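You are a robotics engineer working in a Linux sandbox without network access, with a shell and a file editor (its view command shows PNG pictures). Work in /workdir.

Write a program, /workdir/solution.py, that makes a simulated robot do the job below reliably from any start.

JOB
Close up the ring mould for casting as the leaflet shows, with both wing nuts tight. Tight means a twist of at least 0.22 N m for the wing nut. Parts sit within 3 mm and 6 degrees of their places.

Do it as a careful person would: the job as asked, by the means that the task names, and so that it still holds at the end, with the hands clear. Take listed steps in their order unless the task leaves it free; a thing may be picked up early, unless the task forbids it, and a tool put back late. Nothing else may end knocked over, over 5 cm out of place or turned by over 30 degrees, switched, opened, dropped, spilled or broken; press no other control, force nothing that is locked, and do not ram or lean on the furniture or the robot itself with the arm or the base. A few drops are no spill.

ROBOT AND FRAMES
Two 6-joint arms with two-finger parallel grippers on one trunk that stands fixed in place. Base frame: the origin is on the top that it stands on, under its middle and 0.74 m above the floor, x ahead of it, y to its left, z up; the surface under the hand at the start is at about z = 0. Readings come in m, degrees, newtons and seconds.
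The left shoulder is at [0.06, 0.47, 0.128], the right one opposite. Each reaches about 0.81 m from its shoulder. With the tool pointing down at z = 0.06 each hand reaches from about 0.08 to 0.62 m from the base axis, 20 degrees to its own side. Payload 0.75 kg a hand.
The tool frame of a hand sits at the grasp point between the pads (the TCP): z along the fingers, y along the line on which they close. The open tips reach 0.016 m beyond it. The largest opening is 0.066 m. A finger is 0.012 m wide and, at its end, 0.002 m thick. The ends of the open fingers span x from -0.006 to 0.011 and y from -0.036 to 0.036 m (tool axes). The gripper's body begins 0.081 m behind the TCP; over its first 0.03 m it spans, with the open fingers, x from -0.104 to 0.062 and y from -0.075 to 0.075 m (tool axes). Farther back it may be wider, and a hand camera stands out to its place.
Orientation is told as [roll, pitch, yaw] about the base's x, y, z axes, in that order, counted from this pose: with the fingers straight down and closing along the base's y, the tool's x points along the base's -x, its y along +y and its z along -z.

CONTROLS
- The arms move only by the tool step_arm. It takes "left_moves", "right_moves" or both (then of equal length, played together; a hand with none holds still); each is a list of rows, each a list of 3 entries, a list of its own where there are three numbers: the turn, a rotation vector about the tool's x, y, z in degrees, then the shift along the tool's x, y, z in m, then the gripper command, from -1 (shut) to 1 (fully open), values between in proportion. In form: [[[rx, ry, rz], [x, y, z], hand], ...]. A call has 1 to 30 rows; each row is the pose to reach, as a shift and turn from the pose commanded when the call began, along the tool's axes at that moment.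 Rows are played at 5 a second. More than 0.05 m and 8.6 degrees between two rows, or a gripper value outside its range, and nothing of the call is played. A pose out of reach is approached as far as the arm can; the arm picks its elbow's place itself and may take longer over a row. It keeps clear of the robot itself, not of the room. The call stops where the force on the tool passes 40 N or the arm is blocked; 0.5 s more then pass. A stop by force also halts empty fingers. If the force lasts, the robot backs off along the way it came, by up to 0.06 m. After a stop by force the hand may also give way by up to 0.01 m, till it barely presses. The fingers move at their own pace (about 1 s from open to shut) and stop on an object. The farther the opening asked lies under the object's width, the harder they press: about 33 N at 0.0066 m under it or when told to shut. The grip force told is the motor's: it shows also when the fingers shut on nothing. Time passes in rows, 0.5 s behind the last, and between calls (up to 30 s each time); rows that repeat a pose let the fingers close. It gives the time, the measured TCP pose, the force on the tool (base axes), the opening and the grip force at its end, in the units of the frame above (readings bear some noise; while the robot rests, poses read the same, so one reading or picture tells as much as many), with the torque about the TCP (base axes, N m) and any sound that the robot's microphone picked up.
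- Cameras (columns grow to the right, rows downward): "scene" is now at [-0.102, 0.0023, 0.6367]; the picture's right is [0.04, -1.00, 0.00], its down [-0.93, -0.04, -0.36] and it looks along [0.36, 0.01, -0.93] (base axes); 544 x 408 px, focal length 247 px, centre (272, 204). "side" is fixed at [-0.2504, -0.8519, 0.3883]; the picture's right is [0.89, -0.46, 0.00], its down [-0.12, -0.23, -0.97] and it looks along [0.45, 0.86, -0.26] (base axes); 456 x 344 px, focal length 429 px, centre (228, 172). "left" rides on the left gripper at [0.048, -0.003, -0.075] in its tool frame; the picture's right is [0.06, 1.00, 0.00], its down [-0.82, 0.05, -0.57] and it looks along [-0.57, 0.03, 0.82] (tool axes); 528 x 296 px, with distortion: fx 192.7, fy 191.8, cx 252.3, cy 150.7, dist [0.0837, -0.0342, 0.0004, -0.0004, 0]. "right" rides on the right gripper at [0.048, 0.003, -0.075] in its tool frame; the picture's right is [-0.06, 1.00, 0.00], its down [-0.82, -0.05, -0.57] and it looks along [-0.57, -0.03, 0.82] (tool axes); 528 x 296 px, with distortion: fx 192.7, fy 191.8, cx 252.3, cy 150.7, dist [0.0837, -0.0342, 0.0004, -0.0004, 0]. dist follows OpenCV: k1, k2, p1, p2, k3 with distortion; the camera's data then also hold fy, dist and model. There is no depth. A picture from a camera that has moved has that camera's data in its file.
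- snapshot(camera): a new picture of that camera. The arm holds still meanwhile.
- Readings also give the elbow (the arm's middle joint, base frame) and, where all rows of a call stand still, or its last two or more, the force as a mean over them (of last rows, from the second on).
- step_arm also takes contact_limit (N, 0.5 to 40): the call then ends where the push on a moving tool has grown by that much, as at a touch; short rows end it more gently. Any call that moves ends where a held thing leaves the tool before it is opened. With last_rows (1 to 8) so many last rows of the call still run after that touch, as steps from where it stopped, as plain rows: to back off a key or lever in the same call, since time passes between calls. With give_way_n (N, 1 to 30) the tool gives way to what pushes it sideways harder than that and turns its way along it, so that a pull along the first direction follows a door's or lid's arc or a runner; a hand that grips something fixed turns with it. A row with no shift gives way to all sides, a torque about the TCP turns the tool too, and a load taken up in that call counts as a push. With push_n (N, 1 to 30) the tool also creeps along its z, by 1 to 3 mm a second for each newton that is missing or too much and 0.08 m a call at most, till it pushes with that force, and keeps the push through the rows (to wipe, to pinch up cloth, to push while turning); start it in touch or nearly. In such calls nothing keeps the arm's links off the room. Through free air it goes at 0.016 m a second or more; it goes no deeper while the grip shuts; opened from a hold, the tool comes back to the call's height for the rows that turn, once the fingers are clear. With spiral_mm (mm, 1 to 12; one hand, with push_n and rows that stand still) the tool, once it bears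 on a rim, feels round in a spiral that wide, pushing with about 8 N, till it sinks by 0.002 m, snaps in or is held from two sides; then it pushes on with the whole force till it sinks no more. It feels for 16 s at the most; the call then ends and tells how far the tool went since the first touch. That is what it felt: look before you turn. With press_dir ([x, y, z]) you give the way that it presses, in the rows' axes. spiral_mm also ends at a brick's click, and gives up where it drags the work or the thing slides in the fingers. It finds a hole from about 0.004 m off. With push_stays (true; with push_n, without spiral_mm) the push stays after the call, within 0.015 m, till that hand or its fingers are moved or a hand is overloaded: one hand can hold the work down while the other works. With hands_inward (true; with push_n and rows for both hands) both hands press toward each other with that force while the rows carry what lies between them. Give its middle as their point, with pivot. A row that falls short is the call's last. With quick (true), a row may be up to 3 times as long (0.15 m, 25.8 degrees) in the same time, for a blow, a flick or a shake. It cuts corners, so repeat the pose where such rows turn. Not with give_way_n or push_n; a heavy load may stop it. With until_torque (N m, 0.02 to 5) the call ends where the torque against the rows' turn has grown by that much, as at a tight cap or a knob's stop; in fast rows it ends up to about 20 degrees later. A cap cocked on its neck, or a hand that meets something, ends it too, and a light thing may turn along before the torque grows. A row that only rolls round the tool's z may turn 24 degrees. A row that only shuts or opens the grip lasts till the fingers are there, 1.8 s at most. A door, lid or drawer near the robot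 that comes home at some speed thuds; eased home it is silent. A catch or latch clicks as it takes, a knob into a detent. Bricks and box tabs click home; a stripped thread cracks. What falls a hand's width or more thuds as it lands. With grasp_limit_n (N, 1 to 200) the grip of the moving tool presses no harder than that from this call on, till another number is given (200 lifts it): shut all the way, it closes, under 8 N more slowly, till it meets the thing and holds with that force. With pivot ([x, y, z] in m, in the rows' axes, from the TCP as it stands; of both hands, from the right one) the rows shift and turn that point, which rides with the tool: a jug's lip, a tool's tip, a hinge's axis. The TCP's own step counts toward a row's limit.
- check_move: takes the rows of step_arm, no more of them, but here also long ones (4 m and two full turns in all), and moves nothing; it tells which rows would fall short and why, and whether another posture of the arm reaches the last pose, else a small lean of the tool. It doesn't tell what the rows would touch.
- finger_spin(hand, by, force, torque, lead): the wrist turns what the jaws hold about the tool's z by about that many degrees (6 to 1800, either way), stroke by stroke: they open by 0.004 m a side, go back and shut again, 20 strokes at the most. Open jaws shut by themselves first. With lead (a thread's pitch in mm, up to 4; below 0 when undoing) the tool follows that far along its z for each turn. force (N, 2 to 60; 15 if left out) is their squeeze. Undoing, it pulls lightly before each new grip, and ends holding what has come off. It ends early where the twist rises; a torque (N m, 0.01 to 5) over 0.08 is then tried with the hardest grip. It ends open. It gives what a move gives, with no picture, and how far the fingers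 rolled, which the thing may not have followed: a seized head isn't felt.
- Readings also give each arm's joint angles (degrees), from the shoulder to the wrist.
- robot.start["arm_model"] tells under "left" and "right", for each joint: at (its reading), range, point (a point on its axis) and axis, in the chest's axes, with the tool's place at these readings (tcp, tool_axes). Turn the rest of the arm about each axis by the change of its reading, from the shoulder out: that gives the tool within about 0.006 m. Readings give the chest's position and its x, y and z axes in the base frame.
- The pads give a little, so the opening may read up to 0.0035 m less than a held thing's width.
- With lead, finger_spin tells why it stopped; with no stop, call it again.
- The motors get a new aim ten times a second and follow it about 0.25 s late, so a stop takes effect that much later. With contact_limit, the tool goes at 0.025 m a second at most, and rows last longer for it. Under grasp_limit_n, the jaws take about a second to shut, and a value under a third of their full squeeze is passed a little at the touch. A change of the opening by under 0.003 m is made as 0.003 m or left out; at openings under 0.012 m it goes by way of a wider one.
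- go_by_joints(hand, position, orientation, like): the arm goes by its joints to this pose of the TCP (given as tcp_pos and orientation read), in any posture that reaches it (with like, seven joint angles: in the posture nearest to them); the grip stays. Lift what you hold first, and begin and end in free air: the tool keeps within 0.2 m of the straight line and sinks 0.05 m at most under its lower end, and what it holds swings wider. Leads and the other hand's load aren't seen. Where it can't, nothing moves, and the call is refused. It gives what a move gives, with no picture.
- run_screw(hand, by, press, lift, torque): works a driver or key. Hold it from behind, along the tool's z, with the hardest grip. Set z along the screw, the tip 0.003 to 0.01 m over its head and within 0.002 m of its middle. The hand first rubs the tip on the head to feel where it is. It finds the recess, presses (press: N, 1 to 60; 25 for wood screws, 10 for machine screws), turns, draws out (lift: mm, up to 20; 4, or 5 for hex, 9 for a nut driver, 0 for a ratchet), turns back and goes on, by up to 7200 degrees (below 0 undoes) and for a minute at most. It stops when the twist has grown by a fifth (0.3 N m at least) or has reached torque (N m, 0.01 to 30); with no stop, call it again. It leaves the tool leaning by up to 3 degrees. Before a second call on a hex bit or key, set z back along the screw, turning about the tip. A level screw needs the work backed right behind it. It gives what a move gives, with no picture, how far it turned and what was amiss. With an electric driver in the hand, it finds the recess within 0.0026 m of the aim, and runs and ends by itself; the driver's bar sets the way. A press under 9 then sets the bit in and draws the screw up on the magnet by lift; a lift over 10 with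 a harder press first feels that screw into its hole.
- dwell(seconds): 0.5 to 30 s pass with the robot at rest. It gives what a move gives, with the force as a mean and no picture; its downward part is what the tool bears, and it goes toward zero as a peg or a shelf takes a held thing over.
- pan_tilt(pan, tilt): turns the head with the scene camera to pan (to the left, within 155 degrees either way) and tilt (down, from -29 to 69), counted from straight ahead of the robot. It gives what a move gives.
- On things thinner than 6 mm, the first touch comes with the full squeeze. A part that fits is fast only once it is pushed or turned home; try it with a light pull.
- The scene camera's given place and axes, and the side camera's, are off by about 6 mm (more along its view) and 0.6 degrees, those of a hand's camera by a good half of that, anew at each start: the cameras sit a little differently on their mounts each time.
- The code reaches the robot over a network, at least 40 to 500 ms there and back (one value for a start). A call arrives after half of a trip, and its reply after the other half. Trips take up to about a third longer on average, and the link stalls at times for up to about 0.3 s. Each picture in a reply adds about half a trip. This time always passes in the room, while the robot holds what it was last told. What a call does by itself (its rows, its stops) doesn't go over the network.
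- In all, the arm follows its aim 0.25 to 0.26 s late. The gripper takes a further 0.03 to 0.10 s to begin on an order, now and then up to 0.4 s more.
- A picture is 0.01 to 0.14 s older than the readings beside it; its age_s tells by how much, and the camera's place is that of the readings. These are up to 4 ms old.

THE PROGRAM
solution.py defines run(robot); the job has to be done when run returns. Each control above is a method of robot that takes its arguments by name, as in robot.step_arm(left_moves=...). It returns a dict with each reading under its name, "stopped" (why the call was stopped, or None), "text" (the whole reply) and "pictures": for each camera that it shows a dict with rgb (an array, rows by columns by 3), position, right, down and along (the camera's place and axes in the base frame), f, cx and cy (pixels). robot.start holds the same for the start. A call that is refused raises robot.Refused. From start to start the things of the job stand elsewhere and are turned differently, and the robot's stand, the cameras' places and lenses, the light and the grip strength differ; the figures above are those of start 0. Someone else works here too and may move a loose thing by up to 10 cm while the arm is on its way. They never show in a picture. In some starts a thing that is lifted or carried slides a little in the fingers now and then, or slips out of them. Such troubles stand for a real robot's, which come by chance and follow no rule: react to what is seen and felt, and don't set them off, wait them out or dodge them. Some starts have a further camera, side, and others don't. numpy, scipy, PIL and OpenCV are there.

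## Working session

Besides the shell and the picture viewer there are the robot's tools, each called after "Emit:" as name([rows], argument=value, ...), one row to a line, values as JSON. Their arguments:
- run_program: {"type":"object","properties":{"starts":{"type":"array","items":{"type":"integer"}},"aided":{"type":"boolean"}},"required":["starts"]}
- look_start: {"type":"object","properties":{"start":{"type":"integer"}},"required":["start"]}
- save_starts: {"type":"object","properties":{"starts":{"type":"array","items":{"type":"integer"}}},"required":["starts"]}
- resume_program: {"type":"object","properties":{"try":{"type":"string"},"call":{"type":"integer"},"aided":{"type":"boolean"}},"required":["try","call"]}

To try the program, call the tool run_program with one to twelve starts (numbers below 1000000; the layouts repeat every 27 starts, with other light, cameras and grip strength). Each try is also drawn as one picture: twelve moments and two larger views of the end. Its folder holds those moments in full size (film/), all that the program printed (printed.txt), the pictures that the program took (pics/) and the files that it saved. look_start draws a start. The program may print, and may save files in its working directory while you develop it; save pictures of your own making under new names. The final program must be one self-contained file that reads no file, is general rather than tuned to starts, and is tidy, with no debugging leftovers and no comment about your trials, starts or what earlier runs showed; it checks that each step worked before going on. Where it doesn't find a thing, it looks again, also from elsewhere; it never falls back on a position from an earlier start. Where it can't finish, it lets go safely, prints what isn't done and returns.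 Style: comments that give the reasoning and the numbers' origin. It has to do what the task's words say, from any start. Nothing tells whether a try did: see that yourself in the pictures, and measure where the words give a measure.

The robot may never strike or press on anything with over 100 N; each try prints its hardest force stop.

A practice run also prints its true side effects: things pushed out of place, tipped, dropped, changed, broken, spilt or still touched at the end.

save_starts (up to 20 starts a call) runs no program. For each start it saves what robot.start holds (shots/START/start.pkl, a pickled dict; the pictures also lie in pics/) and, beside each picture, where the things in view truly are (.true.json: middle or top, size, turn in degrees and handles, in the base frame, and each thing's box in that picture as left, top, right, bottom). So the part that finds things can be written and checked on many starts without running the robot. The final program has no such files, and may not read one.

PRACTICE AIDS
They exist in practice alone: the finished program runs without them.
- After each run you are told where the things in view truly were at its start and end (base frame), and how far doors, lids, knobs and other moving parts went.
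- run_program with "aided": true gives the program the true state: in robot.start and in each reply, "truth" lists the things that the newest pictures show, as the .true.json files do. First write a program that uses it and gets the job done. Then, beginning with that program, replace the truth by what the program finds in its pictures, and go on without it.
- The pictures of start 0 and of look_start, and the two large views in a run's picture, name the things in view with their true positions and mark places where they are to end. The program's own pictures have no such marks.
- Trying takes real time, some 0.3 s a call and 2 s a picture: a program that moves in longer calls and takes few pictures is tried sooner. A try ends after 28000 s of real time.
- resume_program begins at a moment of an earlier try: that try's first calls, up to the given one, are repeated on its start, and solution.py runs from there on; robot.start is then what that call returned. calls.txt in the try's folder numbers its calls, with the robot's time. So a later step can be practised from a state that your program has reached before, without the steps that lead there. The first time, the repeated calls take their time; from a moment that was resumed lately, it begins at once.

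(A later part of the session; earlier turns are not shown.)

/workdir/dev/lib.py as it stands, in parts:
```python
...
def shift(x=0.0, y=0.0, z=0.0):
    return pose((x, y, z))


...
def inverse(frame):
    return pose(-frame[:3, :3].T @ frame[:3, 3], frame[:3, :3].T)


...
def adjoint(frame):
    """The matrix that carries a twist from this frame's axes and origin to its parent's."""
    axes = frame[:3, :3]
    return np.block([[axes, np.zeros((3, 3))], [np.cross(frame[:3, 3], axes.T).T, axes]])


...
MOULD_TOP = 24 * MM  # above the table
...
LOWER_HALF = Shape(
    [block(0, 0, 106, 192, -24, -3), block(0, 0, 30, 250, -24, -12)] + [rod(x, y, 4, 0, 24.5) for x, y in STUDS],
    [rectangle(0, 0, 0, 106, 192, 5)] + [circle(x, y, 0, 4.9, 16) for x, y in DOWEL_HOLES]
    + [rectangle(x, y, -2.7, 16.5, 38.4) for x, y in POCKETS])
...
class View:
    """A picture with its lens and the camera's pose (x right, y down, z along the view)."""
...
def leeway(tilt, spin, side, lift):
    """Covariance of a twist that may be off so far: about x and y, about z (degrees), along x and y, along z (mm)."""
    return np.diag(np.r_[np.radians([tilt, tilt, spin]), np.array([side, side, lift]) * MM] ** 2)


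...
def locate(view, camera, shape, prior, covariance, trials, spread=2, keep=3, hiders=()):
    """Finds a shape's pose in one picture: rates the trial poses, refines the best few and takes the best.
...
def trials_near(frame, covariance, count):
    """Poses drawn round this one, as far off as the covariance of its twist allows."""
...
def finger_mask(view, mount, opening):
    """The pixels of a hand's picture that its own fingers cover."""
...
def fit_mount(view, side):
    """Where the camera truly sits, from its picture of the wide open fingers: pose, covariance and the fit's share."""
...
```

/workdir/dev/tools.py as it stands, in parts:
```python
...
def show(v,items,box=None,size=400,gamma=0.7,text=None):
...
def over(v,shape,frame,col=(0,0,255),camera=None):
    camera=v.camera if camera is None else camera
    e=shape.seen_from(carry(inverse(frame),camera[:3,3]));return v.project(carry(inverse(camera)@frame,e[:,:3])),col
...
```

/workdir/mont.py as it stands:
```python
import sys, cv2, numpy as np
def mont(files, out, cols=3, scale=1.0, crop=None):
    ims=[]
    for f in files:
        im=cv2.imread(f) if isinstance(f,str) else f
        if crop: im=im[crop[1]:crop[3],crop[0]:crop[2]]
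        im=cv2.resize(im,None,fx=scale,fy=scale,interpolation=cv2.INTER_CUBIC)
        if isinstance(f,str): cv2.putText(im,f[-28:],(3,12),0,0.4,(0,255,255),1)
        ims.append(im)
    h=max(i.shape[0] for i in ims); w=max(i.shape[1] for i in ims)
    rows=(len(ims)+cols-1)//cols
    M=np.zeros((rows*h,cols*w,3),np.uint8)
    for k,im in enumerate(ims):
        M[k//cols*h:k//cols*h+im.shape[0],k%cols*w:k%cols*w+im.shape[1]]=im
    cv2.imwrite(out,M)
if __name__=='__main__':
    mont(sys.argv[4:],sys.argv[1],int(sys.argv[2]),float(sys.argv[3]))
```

View /workdir/v/x6c.png

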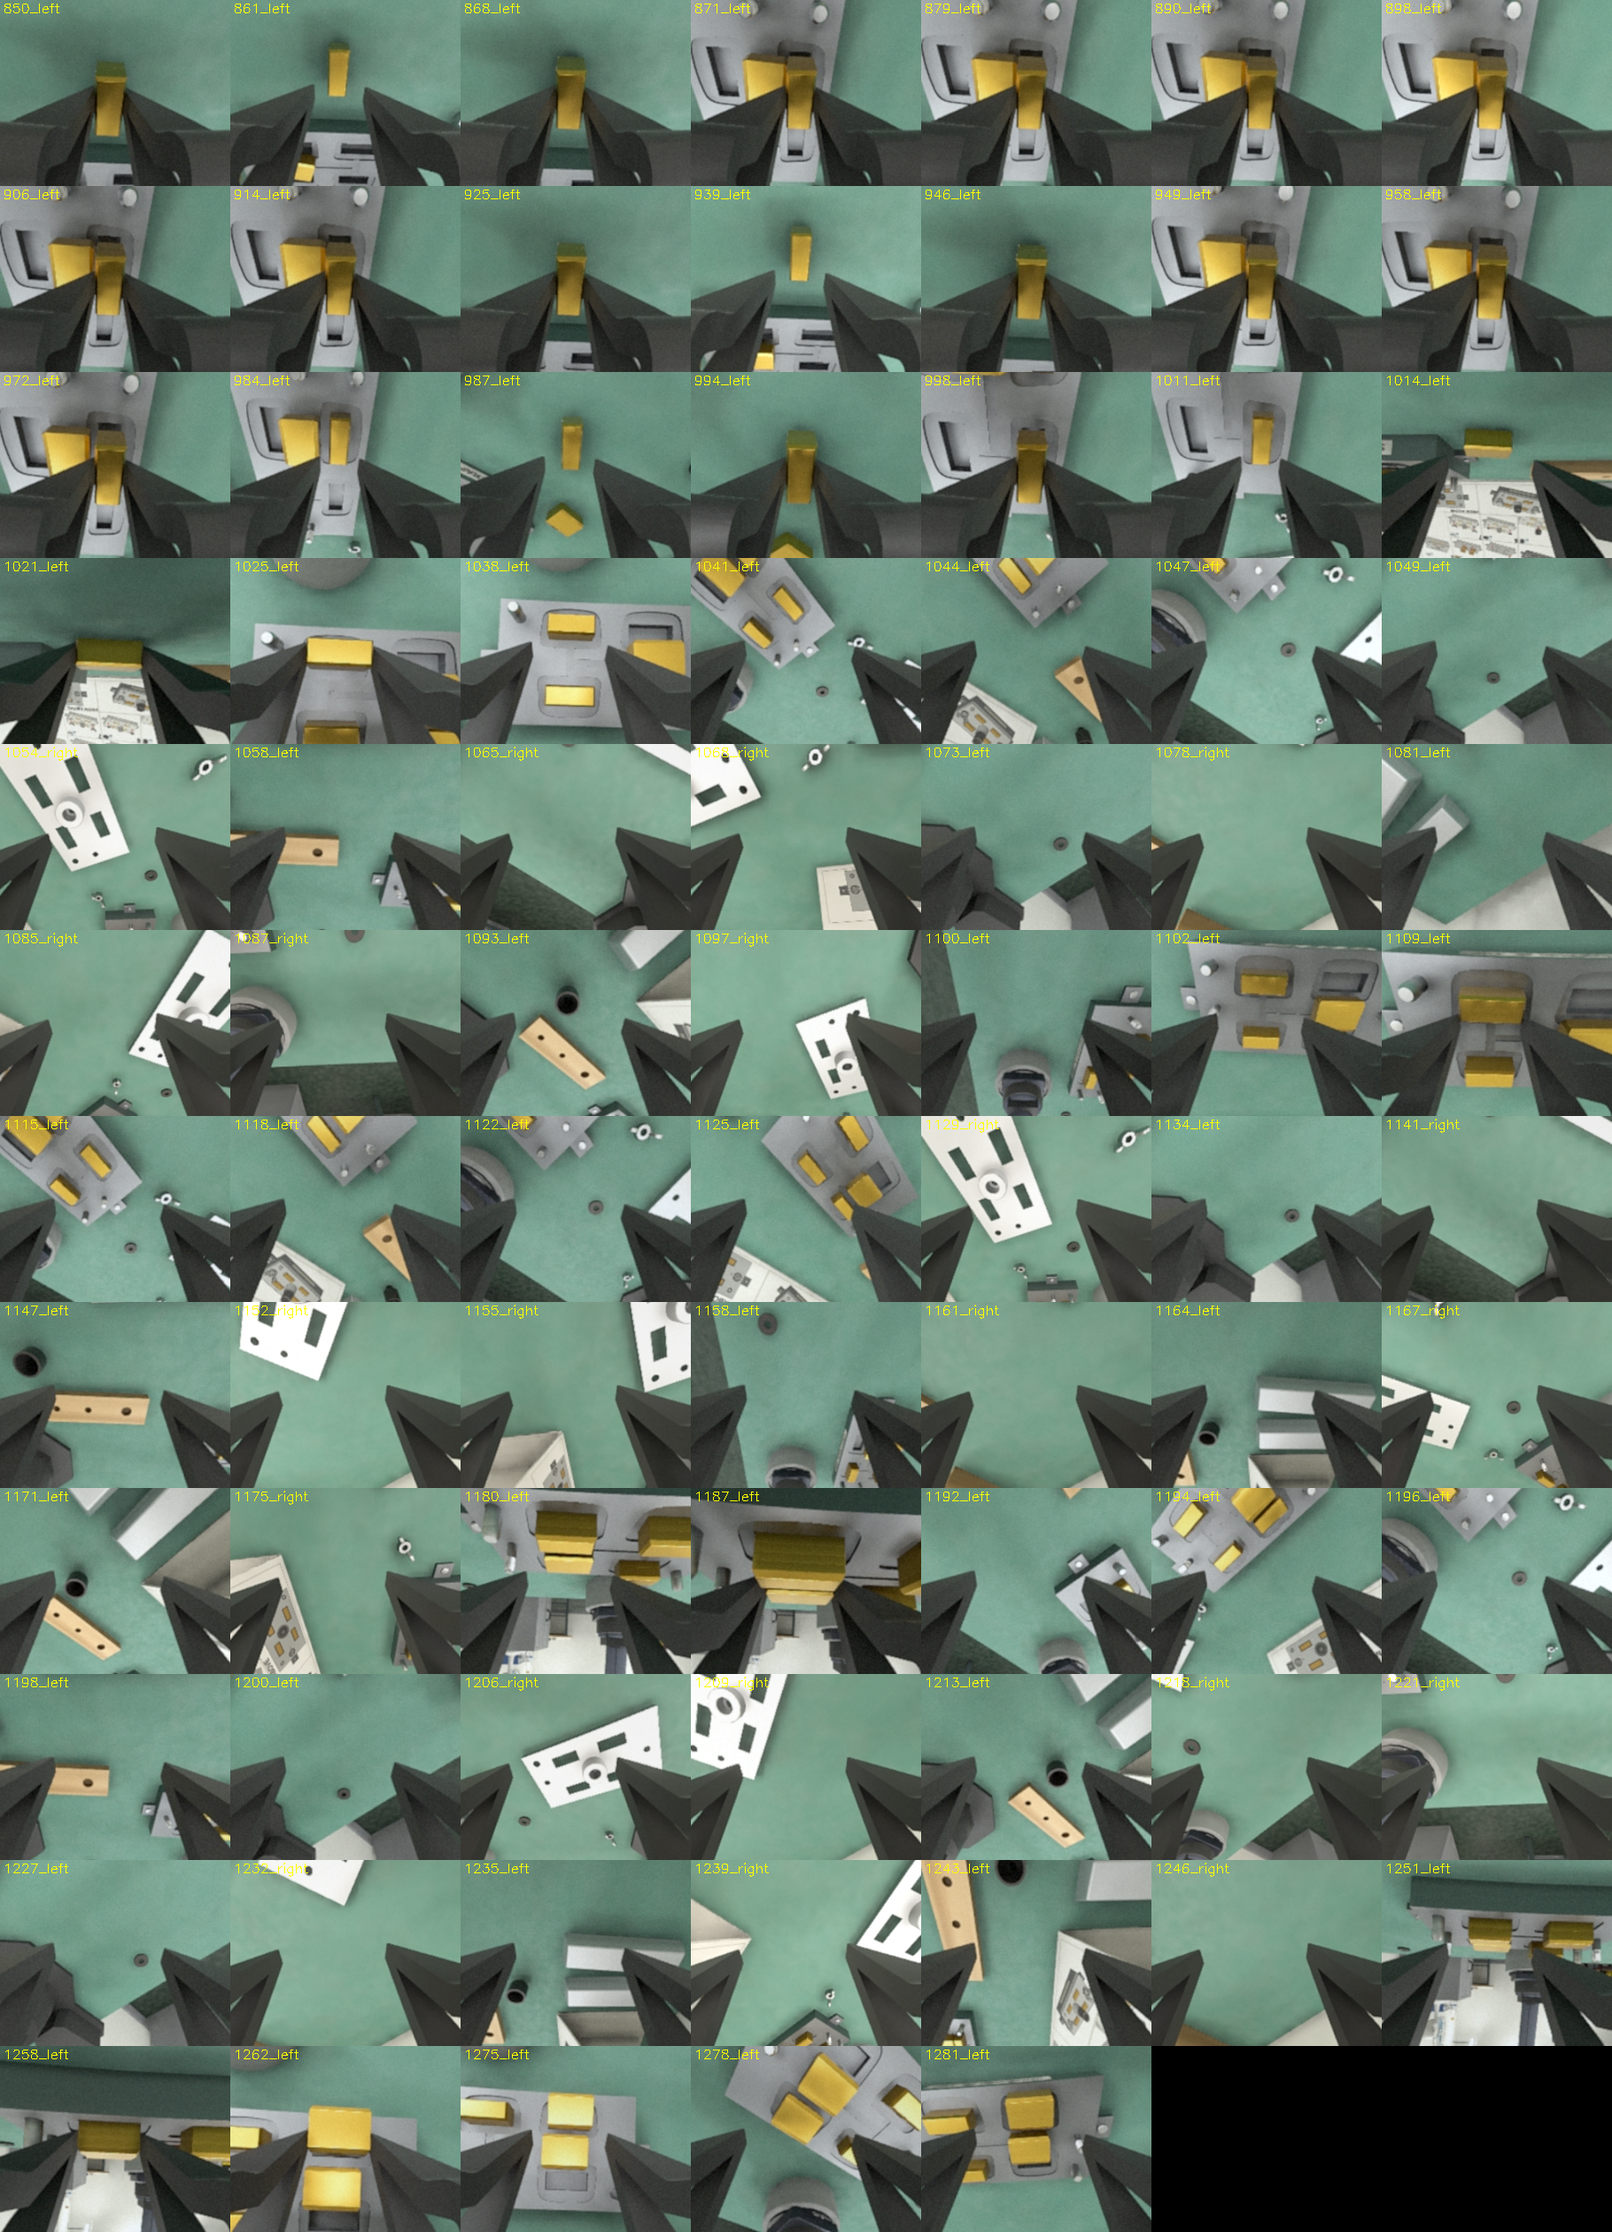

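```bash
cd /workdir; cat src/60_finding.py; sed -n 1,198p src/30_view.py
```

```text
# ---------------------------------------------------------------- finding things on the mat

AREA = np.array([[-0.1, -0.58], [0.62, 0.6]])  # the part of the table in front of the robot


def cover(view, solids, grow):
    """The pixels that these solids cover when they are grown by so much."""
    mask = np.zeros((view.height, view.width), np.uint8)
    for solid in solids:
        grown = Solid(inverse(view.camera) @ solid.frame, solid.half + grow, solid.is_round)
        points = skin([grown], max(grown.half.min() / 2, grown.half.max() / 8))
        pixels = view.project(points[points[:, 2] > 0.02])
        if len(pixels):
            cv2.fillConvexPoly(mask, cv2.convexHull(np.round(pixels).astype(np.int32)), 1)
    return mask > 0


class Colours:
    """A picture sorted into green mat and bare things, these into dark, light and warm (brass, wood).

    `fine` is the distance at which its camera shows the parts well enough to tell them apart.
    """

    def __init__(self, view, hiders, fine=0.25):
        self.view, self.hiders, self.fine = view, hiders, fine
        self.hidden = cover(view, hiders, 4 * MM) | (view.blind > 0.5)
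        red, green, blue = cv2.GaussianBlur(view.rgb, (0, 0), 0.6).transpose(2, 0, 1)
        greenness = (green - red) / (green + red + 10)  # about 0.2 on the mat, in shadow too, and 0 on metal
        is_mat = cv2.erode(((greenness > 0.12) & (green > 50) & ~self.hidden).astype(np.uint8), np.ones((3, 3))) > 0
        mat, bright = (np.median(greenness[is_mat]), np.median(green[is_mat])) if is_mat.sum() > 500 else (0.2, 130)
        light = np.clip((red / bright - 0.68) / 0.15, 0, 1)  # black steel has 0.6 at most, bright steel 0.9 at least
        warm = np.clip(((red - blue) / (red + blue + 10) - 0.14) / 0.08, 0, 1)
        # Brass that mirrors the mat is a dark olive.
        self.bare = np.clip(1.6 - 2.2 * greenness / mat, 0, 1) * (1 - warm * (1 - light))
        glare = np.clip((red - 235) / 15, 0, 1)  # it takes the colour out of brass
        self.tones = {"dark": self.bare * (1 - light), "light": self.bare * light * (1 - warm),
                      "warm": self.bare * light * np.maximum(warm, glare), "any": self.bare}
        # What stands on the table is seen against the mat, not against wall or floor.
        table = np.zeros(is_mat.shape, np.uint8)
        if is_mat.any():
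            cv2.fillConvexPoly(table, cv2.convexHull(cv2.findNonZero(is_mat.astype(np.uint8))), 1)
        self.hidden |= table == 0
        self.hidden[[0, -1]] = self.hidden[:, [0, -1]] = True

    def likeness(self, tone, face, surround, spots):
        """For each spot, how well the face has this tone and its surround the mat's, and the face's share in view."""
        frames = inverse(self.view.camera) @ spots
        places = []
        for points in (face, surround):
            pixels = self.view.project(points @ frames[:, :3, :3].transpose(0, 2, 1) + frames[:, None, :3, 3])
            pixels = np.clip(np.round(pixels), 0, [self.view.width - 1, self.view.height - 1]).astype(int)
            places.append((pixels[..., 1], pixels[..., 0]))
        (inner, outer), image = places, self.tones[tone]
        share = 1 - self.hidden[inner].mean(1)
        # A known neighbour may stand in the surround, but not one of the same tone: the face might be its rim.
        amiss = np.where(self.hidden[outer], image[outer], self.bare[outer]).mean(1)
        return (image[inner] * ~self.hidden[inner]).mean(1) / np.maximum(share, 0.3) - 1.3 * amiss, share

    def judge(self, thing, others=()):
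        """The thing as it fits this picture best near its place, and the weight of this picture's word on it."""
        rest, spot, eye = thing.rest, thing.spot, self.view.camera[:3, 3]
        distance = norm(thing.middle - eye)
        if distance > 1.7 * self.fine or not self.view.shows(self.view.pixels(carry(spot, rest.face))).any():
            return thing, 0.0
        face, surround = carry(spot, rest.face), carry(spot, rest.surround)
        behind = eye + (surround - eye) * (eye[2] / (eye[2] - surround[:, 2:]))
        free, clear = np.ones(len(face), bool), np.ones(len(surround), bool)
        for solid in solids_of(others):
            free &= ~solid.hides(face, eye, 2 * MM)
        for solid in solids_of([thing, *others]):
            clear &= ~solid.hides(behind, eye, 0.3 * MM)
        if free.mean() < 0.6 or clear.mean() < 0.2:
            return thing, 0.0
        # Right under the hand, bright steel mirrors the dark hand; but from so near, the shape tells enough.
        tone = "any" if thing.kind.tone == "light" and distance < 0.17 else thing.kind.tone
        probes = tone, rest.face[free], rest.surround[clear]
        share = self.likeness(*probes, spot[None])[1][0] * free.mean()
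        for scale in (1.2, 0.5):
            trials = trials_near(spot, leeway(0, 4 * scale * (len(rest.yaws) > 1), scale * rest.step / MM, 0), 100)
            marks, shares = self.likeness(*probes, trials)
            best = np.argsort(-marks - 0.5 * shares)[:4]
            spot = nudged(spot, np.mean([gap_between(spot, trial) for trial in trials[best]], 0))
        weight = min((self.fine / distance) ** 3, 3) * np.clip((min(share, shares[best[0]]) - 0.6) / 0.35, 0, 1) ** 2
        # The edges tell the rests apart, which may be much alike in colour.
        frame = spot @ rest.frame
        edges = rest.shape.seen_from(carry(inverse(frame), eye))
        sharpness = self.view.rate([inverse(self.view.camera) @ frame], edges, 1)[0]
        return Thing(thing.kind, frame, rest, max(marks[best[0]], 0) * (0.85 + 0.6 * sharpness)), weight

    def sees(self, points):
        """Whether the camera has a clear and near view of each point."""
        eye = self.view.camera[:3, 3]
        seen = self.view.shows(self.view.pixels(points)) & (norm(points - eye, axis=1) < 1.4 * self.fine)
        for solid in self.hiders:
            seen[seen] = ~solid.hides(points[seen], eye)
        return seen

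    def guesses(self, kind):
        """Things of this kind that the picture seems to show."""
        pixels = np.argwhere((self.tones[kind.tone] > 0.5) & ~self.hidden)[:, ::-1]
        for rest in kind.rests:
            seeds = self.view.on_level(pixels, rest.face[0, 2])
            seeds = seeds[((seeds[:, :2] > AREA[0]) & (seeds[:, :2] < AREA[1])).all(1)
                          & (norm(seeds - self.view.camera[:3, 3], axis=1) < 1.5 * self.fine)]
            seeds = np.unique(np.round(seeds[:, :2] / rest.step), axis=0) * rest.step
            spots = np.tile([turn(Z, yaw) @ shift(*-rest.face[0, :2]) for yaw in rest.yaws], (len(seeds), 1, 1))
            spots[:, :2, 3] += np.repeat(seeds, len(rest.yaws), 0)
            for probes, least in ((6, 0.0), (20, 0.1), (90, 0.2)):  # a few probes rule out most poses
                marks, shares = self.likeness(kind.tone, rest.face[:probes], rest.surround[:probes], spots)
                likely = (marks > least) & (shares > 0.65)
                spots, marks = spots[likely], (marks + 0.5 * shares)[likely]
            for _ in range(kind.count + 3):
                if not len(spots):
                    break
                best = spots[marks.argmax()]
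                thing, weight = self.judge(Thing(kind, best @ rest.frame, rest))
                if weight > 0.05 and thing.mark > 0.5:
                    yield thing
                apart = norm(spots[:, :2, 3] - best[:2, 3], axis=1) > rest.size / 3
                spots, marks = spots[apart], marks[apart]


def weighed(thing, pictures, others, mark, weight):
    """The thing as all the pictures have it, counting in an earlier opinion of this mark and weight."""
    others = [other for other in others if not other.overlaps(thing)]
    seen = [(Thing(thing.kind, thing.frame, thing.rest, mark), weight)]
    seen += [colours.judge(thing, others) for colours in pictures]
    marks, weights = np.transpose([(one.mark, weight) for one, weight in seen])
    step = np.average([gap_between(thing.spot, one.spot) for one, _ in seen], 0, (weights * marks) ** 2 + 1e-9)
    return Thing(thing.kind, nudged(thing.spot, step) @ thing.rest.frame, thing.rest, np.average(marks, 0, weights))


def distinct(guesses):
    """The guesses that are worth keeping: of those that are much the same, the best."""
    kept = []
    for thing in sorted(guesses, key=lambda thing: -thing.mark):
        if thing.mark > 0.4 and not any(thing.is_much_like(other, 5 * MM) for other in kept):
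            kept.append(thing)
    return kept


def best_of(things, wanted):
    """The surest things that can all be there, up to the wanted number of each kind."""
    chosen = []
    # Standing upright is the more likely, and a corner of a large thing may pass for a small one.
    for thing in sorted(things, key=lambda t: -t.mark - 0.04 * (t.rest is t.kind.rests[0]) - (t.rest.size > 0.1)):
        if (thing.mark > 0.58 and sum(other.kind is thing.kind for other in chosen) < wanted[thing.kind]
                and not any(thing.overlaps(other) for other in chosen)):
            chosen.append(thing)
    return chosen


def close_fit(view, thing, covariance, hiders=()):
    """The thing's pose from its edges; the covariance is that of the twist of its spot on the table."""
    shape, trials = thing.rest.shape.moved(thing.rest.frame), trials_near(thing.spot, covariance, 600)
    fit = locate(view, view.camera, shape, thing.spot, covariance, trials, hiders=hiders)
    return fit._replace(frame=fit.frame @ thing.rest.frame)


def outlines(kind, rest, spots, pictures):
    """Things at these spots, rated by their edges alone in all the pictures: the best of each 4 cm square."""
    middles = spots + Thing(kind, rest.frame, rest).middle
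    seen, bare = np.array([colours.sees(middles) for colours in pictures]), np.zeros(len(spots))
    for colours, shown in zip(pictures, seen):
        u, v = np.round(colours.view.pixels(middles[shown])).astype(int).T
        bare[shown] += cv2.dilate(colours.bare, np.ones((5, 5)))[v, u]
    # A spot that shows as plain mat has nothing on it.
    likely = np.flatnonzero((seen.sum(0) > 1) & (bare > 0.6 * seen.sum(0)))
    squares = np.round(spots[likely] / 0.04)
    for square in np.unique(squares, axis=0):
        here, things = likely[(squares == square).all(1)], []
        for yaw in rest.yaws:
            frames, marks = np.tile(turn(Z, yaw) @ rest.frame, (len(here), 1, 1)), np.zeros(len(here))
            frames[:, :3, 3] += spots[here]
            for colours, shown in zip(pictures, seen[:, here]):
                if shown.any():
                    camera = colours.view.camera
                    edges = rest.shape.seen_from(carry(inverse(frames[len(here) // 2]), camera[:3, 3]))
                    marks[shown] += colours.view.rate(inverse(camera) @ frames[shown], edges, 2)
            marks /= seen[:, here].sum(0) + 1  # what few pictures show counts less
            things.append(Thing(kind, frames[marks.argmax()], rest, marks.max()))
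        yield max(things, key=lambda thing: thing.mark)


def propped(kind, place, pictures):
    """Fits of a large part near this place that need not lie level, since it may have come down on something."""
    rest, span = kind.rests[0], around(0.21, 0.015)
    frames = np.array([shift(place[0] + x, place[1] + y, z) @ turn(Z, yaw)
                       for x, y, z, yaw in lattice(span, span, (0.01, 0.04), range(0, 180, 10))])
    marks = np.zeros(len(frames))
    for colours in pictures:
        tone = np.multiply(*colours.likeness(kind.tone, rest.face[:30], rest.surround[:30], frames))
        if (likely := tone > 0.05).any():
            seen = inverse(colours.view.camera) @ frames[likely]
            marks[likely] += tone[likely] / 2 + colours.view.rate(seen, kind.shape.edges[::2], 6)

    def sights(frame):
        return [(view, view.camera, kind.shape.seen_from(carry(inverse(frame), view.camera[:3, 3]))) for view in views]

    for _ in range(5):
        frame = frames[marks.argmax()]
        # The next start has to differ from this one by 4 cm, or by as much at 10 cm from its middle.
        marks[norm((frames - frame)[:, :3, [0, 3]] * [0.1, 1], axis=(1, 2)) < 0.04] = -np.inf
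        if views := [colours.view for colours in pictures if colours.sees(frame[None, :3, 3])[0]]:
            for scale, spread in ((1, 6), (0.5, 4), (0.25, 2)):
                trials = trials_near(frame, scale ** 2 * leeway(8, 6, 12, 15), 3000)
                frame = trials[np.argmax(sum(view.rate(inverse(camera) @ trials, edges, spread)
                                             for view, camera, edges in sights(frame)))]
            frame, _, share = refine(sights(frame), frame, frame, leeway(3, 3, 5, 5), (5, 4, 3, 2, 2))
            yield Thing(kind, frame, rest, share)


# ---------------------------------------------------------------- pictures

TWIST_STEPS = [from_twist(row * 1e-5) for row in np.eye(6)]  # for numerical derivatives


class View:
    """A picture with its lens and the camera's pose (x right, y down, z along the view)."""

    def __init__(self, picture):
        self.rgb = picture["rgb"].astype(np.float32)
        self.height, self.width = self.rgb.shape[:2]
        self.camera = pose(picture["position"], squared_up(np.c_[picture["right"], picture["down"], picture["along"]]))
        self.focal = np.array([picture["f"], picture.get("fy", picture["f"])])
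        self.centre = np.array([picture["cx"], picture["cy"]])
        self.bend = np.array(picture.get("dist", np.zeros(5)), float)
        self.blind = np.zeros((self.height, self.width), np.float32)  # 1 where the robot is in the way
        self._evidence = {}

    def project(self, points):
        """Pixels of points in the camera's frame."""
        depth = np.maximum(points[..., 2], 1e-3)
        x, y = points[..., 0] / depth, points[..., 1] / depth
        r2 = np.minimum(x * x + y * y, 2.6)  # beyond the picture's corners the polynomial folds back
        k1, k2, p1, p2, _ = self.bend
        scale = 1 + k1 * r2 + k2 * r2 * r2
        return np.stack([x * scale + 2 * p1 * x * y + p2 * (r2 + 2 * x * x),
                         y * scale + 2 * p2 * x * y + p1 * (r2 + 2 * y * y)], -1) * self.focal + self.centre

    def pixels(self, points):
        """Pixels of points in the base frame."""
        return self.project(carry(inverse(self.camera), points))

    def on_level(self, pixels, height):
        """Where the rays of these pixels meet a level plane."""
        pixels = np.asarray(pixels, float).reshape(-1, 2)
        rays = np.c_[(pixels - self.centre) / self.focal, np.ones(len(pixels))]
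        for _ in range(10):
            rays[:, :2] += (pixels - self.project(rays)) / self.focal
        rays = rays @ self.camera[:3, :3].T
        return self.camera[:3, 3] + rays * ((height - self.camera[2, 3]) / rays[:, 2])[:, None]

    def sample(self, pixels, image=None):
        """Interpolated values at an array (rows, columns, 2) of pixels."""
        return cv2.remap(self.rgb if image is None else image, pixels.astype(np.float32), None, cv2.INTER_LINEAR,
                         borderMode=cv2.BORDER_REPLICATE)

    def shows(self, pixels):
        """Whether the pixels lie in the picture and off the robot."""
        u, v = np.round(np.clip(pixels, -1e4, 1e4)).astype(int).T
        inside = (u > 2) & (u < self.width - 3) & (v > 2) & (v < self.height - 3)
        return (inside & (self.blind[np.clip(v, 0, self.height - 1), np.clip(u, 0, self.width - 1)] < 0.5)).T

    def evidence(self, spread):
        """For eight directions, how clearly (0 to 1) such an edge passes within `spread` pixels."""
        if spread not in self._evidence:
            smooth = cv2.GaussianBlur(self.rgb, (0, 0), 0.8)
            gx, gy = cv2.Sobel(smooth, -1, 1, 0) / 8, cv2.Sobel(smooth, -1, 0, 1) / 8
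            xx, xy, yy = (gx * gx).sum(2), (gx * gy).sum(2), (gy * gy).sum(2)
            maps = []
            for a in np.arange(8) * np.pi / 8:
                c, s = np.cos(a), np.sin(a)
                across = np.sqrt(np.maximum(c * c * xx + 2 * c * s * xy + s * s * yy, 0))
                along = np.sqrt(np.maximum(s * s * xx - 2 * c * s * xy + c * c * yy, 0))
                # The grain gives about 1.5 grey levels a pixel; a faint true edge about 6.
                slope = np.maximum(across - 1.5 * along - 1.5, 0)
                strength = (slope / (slope + 6)).astype(np.float32)
                if spread:
                    disc = cv2.getStructuringElement(cv2.MORPH_ELLIPSE, (2 * spread + 1,) * 2)
                    strength = cv2.GaussianBlur(cv2.dilate(strength, disc), (0, 0), spread / 2)
                maps.append(strength)
            self._evidence[spread] = np.array(maps, np.float16)
        return self._evidence[spread]

    def rate(self, frames, edges, spread=0, par=0.3):
        """How well the edges fit the picture at each of these poses in the camera's frame.

        Hidden samples count as `par`, which is taken off, so that they are neither gain nor loss.
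        """
        marks = []
        for chunk in np.array_split(np.asarray(frames), 1 + len(frames) * len(edges) // 300000):
            turned = chunk[:, :3, :3].transpose(0, 2, 1)
            points, ways = edges[:, :3] @ turned + chunk[:, None, :3, 3], edges[:, 3:] @ turned
            pixels = self.project(points)
            flat = ways[..., :2] * points[..., 2:] - points[..., :2] * ways[..., 2:]
            direction = np.round(np.arctan2(flat[..., 0], -flat[..., 1]) * 8 / np.pi).astype(int) % 8
            u = np.clip(np.round(pixels[..., 0]), 0, self.width - 1).astype(int)
            v = np.clip(np.round(pixels[..., 1]), 0, self.height - 1).astype(int)
            shown = self.shows(pixels) & (points[..., 2] > 0.02)
            marks.append(((self.evidence(spread)[direction, v, u].astype(float) - par) * shown).mean(1))
        return np.concatenate(marks)

    def trace(self, frame, edges, reach):
        """Looks across each edge sample, up to `reach` pixels, for the nearest clear step in colour.

        Returns the samples' points that found one, the steps' pixels and the directions across.
        """
        points = carry(frame, edges[:, :3])
        pixels = self.project(points)
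        shown = self.shows(pixels) & (points[:, 2] > 0.02)
        edges, pixels = edges[shown], pixels[shown]
        if not len(edges):
            return np.zeros((0, 3)), np.zeros((0, 2)), np.zeros((0, 2))
        along = self.project(carry(frame, edges[:, :3] + 1e-4 * edges[:, 3:])) - pixels
        along /= norm(along, axis=1)[:, None] + 1e-12
        across = np.c_[along[:, 1], -along[:, 0]]
        steps = np.arange(-reach - 2, reach + 2.01, 0.5)
        path = pixels[:, None] + steps[None, :, None] * across[:, None]
        profile = sum(self.sample(path + k * along[:, None]) for k in (-1, 0, 1)) / 3
        slope = 2 * norm(gaussian_filter1d(profile, 1.4, axis=1, order=1, mode="nearest"), axis=2)
        middle = slope[:, 1:-1]
        is_peak = (middle >= slope[:, :-2]) & (middle > slope[:, 2:]) & (np.abs(steps[1:-1]) <= reach)
        merit = is_peak * np.sqrt(middle) * np.exp(-0.5 * (steps[1:-1] / reach) ** 2)
        rows, best = np.arange(len(edges)), merit.argmax(1) + 1
        before, top, after = slope[rows, best - 1], slope[rows, best], slope[rows, best + 1]
        offset = steps[best] + 0.25 * (before - after) / np.minimum(before - 2 * top + after, -1e-6)
        found = (merit.max(1) > 0) & (top > 4)
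        return edges[found, :3], (pixels + offset[:, None] * across)[found], across[found]


def leeway(tilt, spin, side, lift):
    """Covariance of a twist that may be off so far: about x and y, about z (degrees), along x and y, along z (mm)."""
    return np.diag(np.r_[np.radians([tilt, tilt, spin]), np.array([side, side, lift]) * MM] ** 2)


def refine(sights, start, prior, covariance, reaches=(4, 3, 2, 2)):
    """Fits a pose to the edges in one or more pictures, holding it near `prior` as firmly as `covariance` says.

    Each sight is (view, camera's pose, edge samples), the camera in the same frame as the pose.
    Returns the pose, the information that the pictures gave on it and the share of samples that agree.
    """
    frame, stiffness = start, np.linalg.inv(covariance)
    for reach in reaches:
        traced = [(view, inverse(camera), *view.trace(inverse(camera) @ frame, edges, reach))
                  for view, camera, edges in sights]

        def misses(trial):
            return np.concatenate([((view.project(carry(back @ trial, points)) - pixels) * across).sum(1)
                                   for view, back, points, pixels, across in traced])

        for _ in range(3):
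            miss = misses(frame)
            slopes = np.stack([(misses(frame @ step) - miss) / 1e-5 for step in TWIST_STEPS], 1)
            # A true edge lies within about half a pixel; Cauchy weights drop the others.
            weight = 4 / (1 + (miss / max(reach / 4, 0.4)) ** 2)
            information = slopes.T @ (slopes * weight[:, None])
            pull = slopes.T @ (weight * miss) + stiffness @ to_twist(inverse(prior) @ frame)
            frame = frame @ from_twist(-np.linalg.solve(information + stiffness, pull))
    shown = sum(view.shows(view.project(carry(inverse(camera) @ frame, edges[:, :3]))).sum()
                for view, camera, edges in sights)
    return frame, information, (np.abs(misses(frame)) < 0.7).sum() / max(shown, 12)


class Fit(NamedTuple):
    frame: np.ndarray
    information: np.ndarray
    share: float  # of the edge samples in view that lie on an edge of the picture
    mark: float  # see View.rate


def locate(view, camera, shape, prior, covariance, trials, spread=2, keep=3, hiders=()):
    """Finds a shape's pose in one picture: rates the trial poses, refines the best few and takes the best.

    `hiders` are other solids that may stand in the way, in the same frame as camera and poses.
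    """
    def edges_at(frame):
        edges = shape.seen_from(carry(inverse(frame), camera[:3, 3]))
        for solid in hiders:
            edges = edges[~solid.hides(carry(frame, edges[:, :3]), camera[:3, 3], 1.5 * MM)]
        return edges

    trials, back, fits = np.asarray(trials), inverse(camera), []
    probes = edges_at(prior)
    if len(probes) < 6:
        return Fit(prior, np.zeros((6, 6)), 0.0, -1.0)
    seen = back @ trials
    marks = view.rate(seen, probes, spread)
    pixels = view.project(probes[::5, :3] @ seen[:, :3, :3].transpose(0, 2, 1) + seen[:, None, :3, 3])
    for _ in range(min(keep, len(trials))):
        best = trials[marks.argmax()]
        # The next trial has to differ from this one by some pixels.
        marks[norm(pixels - pixels[marks.argmax()], axis=2).mean(1) < 2 * spread] = -9
        edges = edges_at(best)
        if len(edges) >= 6:
            frame, information, share = refine([(view, camera, edges)], best, prior, covariance,
                                               (2 * spread, spread + 1, 2, 2))
            fits.append(Fit(frame, information, share, view.rate([back @ frame], edges)[0]))
    return max(fits, key=lambda fit: fit.mark, default=Fit(prior, np.zeros((6, 6)), 0.0, -1.0))


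def trials_near(frame, covariance, count):
    """Poses drawn round this one, as far off as the covariance of its twist allows."""
    twists = np.random.default_rng(0).multivariate_normal(np.zeros(6), covariance, count, method="eigh")
    steps = np.tile(np.eye(4), (count, 1, 1))
    steps[:, :3, :3], steps[:, :3, 3] = Rotation.from_rotvec(twists[:, :3]).as_matrix(), twists[:, 3:]
    steps[0] = np.eye(4)
    return frame @ steps
```

```bash
cd /workdir; grep -h STRAYS runs/*/log.txt | cut -c1-420 | tail -22; cat > dev/x7.py <<'E'
from tools import *
import json
d='runs/049_start5402/pics/'
M=shift(0.146,0.05,MOULD_TOP)
def load(n,side='left'):
    j=json.load(open(d+'%03d_%s.json'%(n,side)));j['rgb']=cv2.imread(d+'%03d_%s.png'%(n,side))[...,::-1]
    return View(j)
v0=load(0);lens=fit_mount(v0,'left')[0]
out={};ims=[]
for n in (154,157,159,161,228,230,1041,1044,1100,1115,1125,1192,1194,1278,1281,984,1102,1180):
    v=load(n);v.blind=finger_mask(v,lens,0.066 if n not in(984,) else 0.024)
    # camera-centred doubt
    A=adjoint(inverse(M)@v.camera);doubt=A@leeway(3,3,5,5)@A.T
    f=locate(v,v.camera,LOWER_HALF,M,doubt,trials_near(M,2*doubt,12000),spread=3,keep=6)
    v.camera=M@inverse(f.frame)@v.camera;v._evidence={}
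    print(n,'%.2f'%f.share,flush=True);out[n]=(v.__dict__,f.share)
    ims.append(show(v,[over(v,LOWER_HALF,M)],'all',528,text='%d %.2f'%(n,f.share)))
pickle.dump(out,open('dev/x7.pkl','wb'))
cv2.imwrite('v/x7.png',np.vstack([np.hstack(ims[i:i+3]) for i in range(0,18,3)]))
E
python3 dev/x7.py
```

```text
STRAYS ['bushL(29,53)0.73T[ 0.3 -0.3 -0. ] tilt 90 yaw -126.0'] 23s
STRAYS ['bushL(197,107)0.51T[-247.8 -164.3   -0. ] tilt 90 yaw 161.0'] 18s
STRAYS ['bushL(-52,-58)0.78T[ 1.   1.1 -0. ] tilt 90 yaw 161.0'] 40s
STRAYS ['bushL(-34,71)0.66T[-0.1 -0.5 -0.1] tilt 90 yaw 123.0'] 14s
STRAYS [] 32s
STRAYS [] 45s
STRAYS [] 83s
STRAYS [] 131s
STRAYS [] 155s
STRAYS [] 188s
STRAYS [] 188s
STRAYS ['bushL(401,50)0.55T[-75.4  14.2   1. ] tilt 57 yaw -23.0', 'bushL(191,-100)0.50T[135.7 162.7   1. ] tilt 57 yaw -23.0'] 16s
STRAYS ['bushL(401,50)0.52T[-75.4  14.2   1. ] tilt 57 yaw -23.0'] 44s
STRAYS ['bushL(401,50)0.50T[-75.4  14.2   1. ] tilt 57 yaw -23.0', 'bushL(197,101)0.54T[128.3 -38.2   1. ] tilt 57 yaw -23.0'] 60s
STRAYS ['nutL(215,-247)0.51T[ 1.6 -0.3 -1. ] tilt 121 yaw -175.0'] 22s
154 0.88
157 0.79
159 0.92
161 0.91
228 0.90
230 0.91
1041 0.75
1044 0.77
1100 0.80
1115 0.77
1125 0.72
1192 0.95
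1194 0.66
1278 0.72
1281 0.64
984 0.77
1102 0.74
1180 0.68
```

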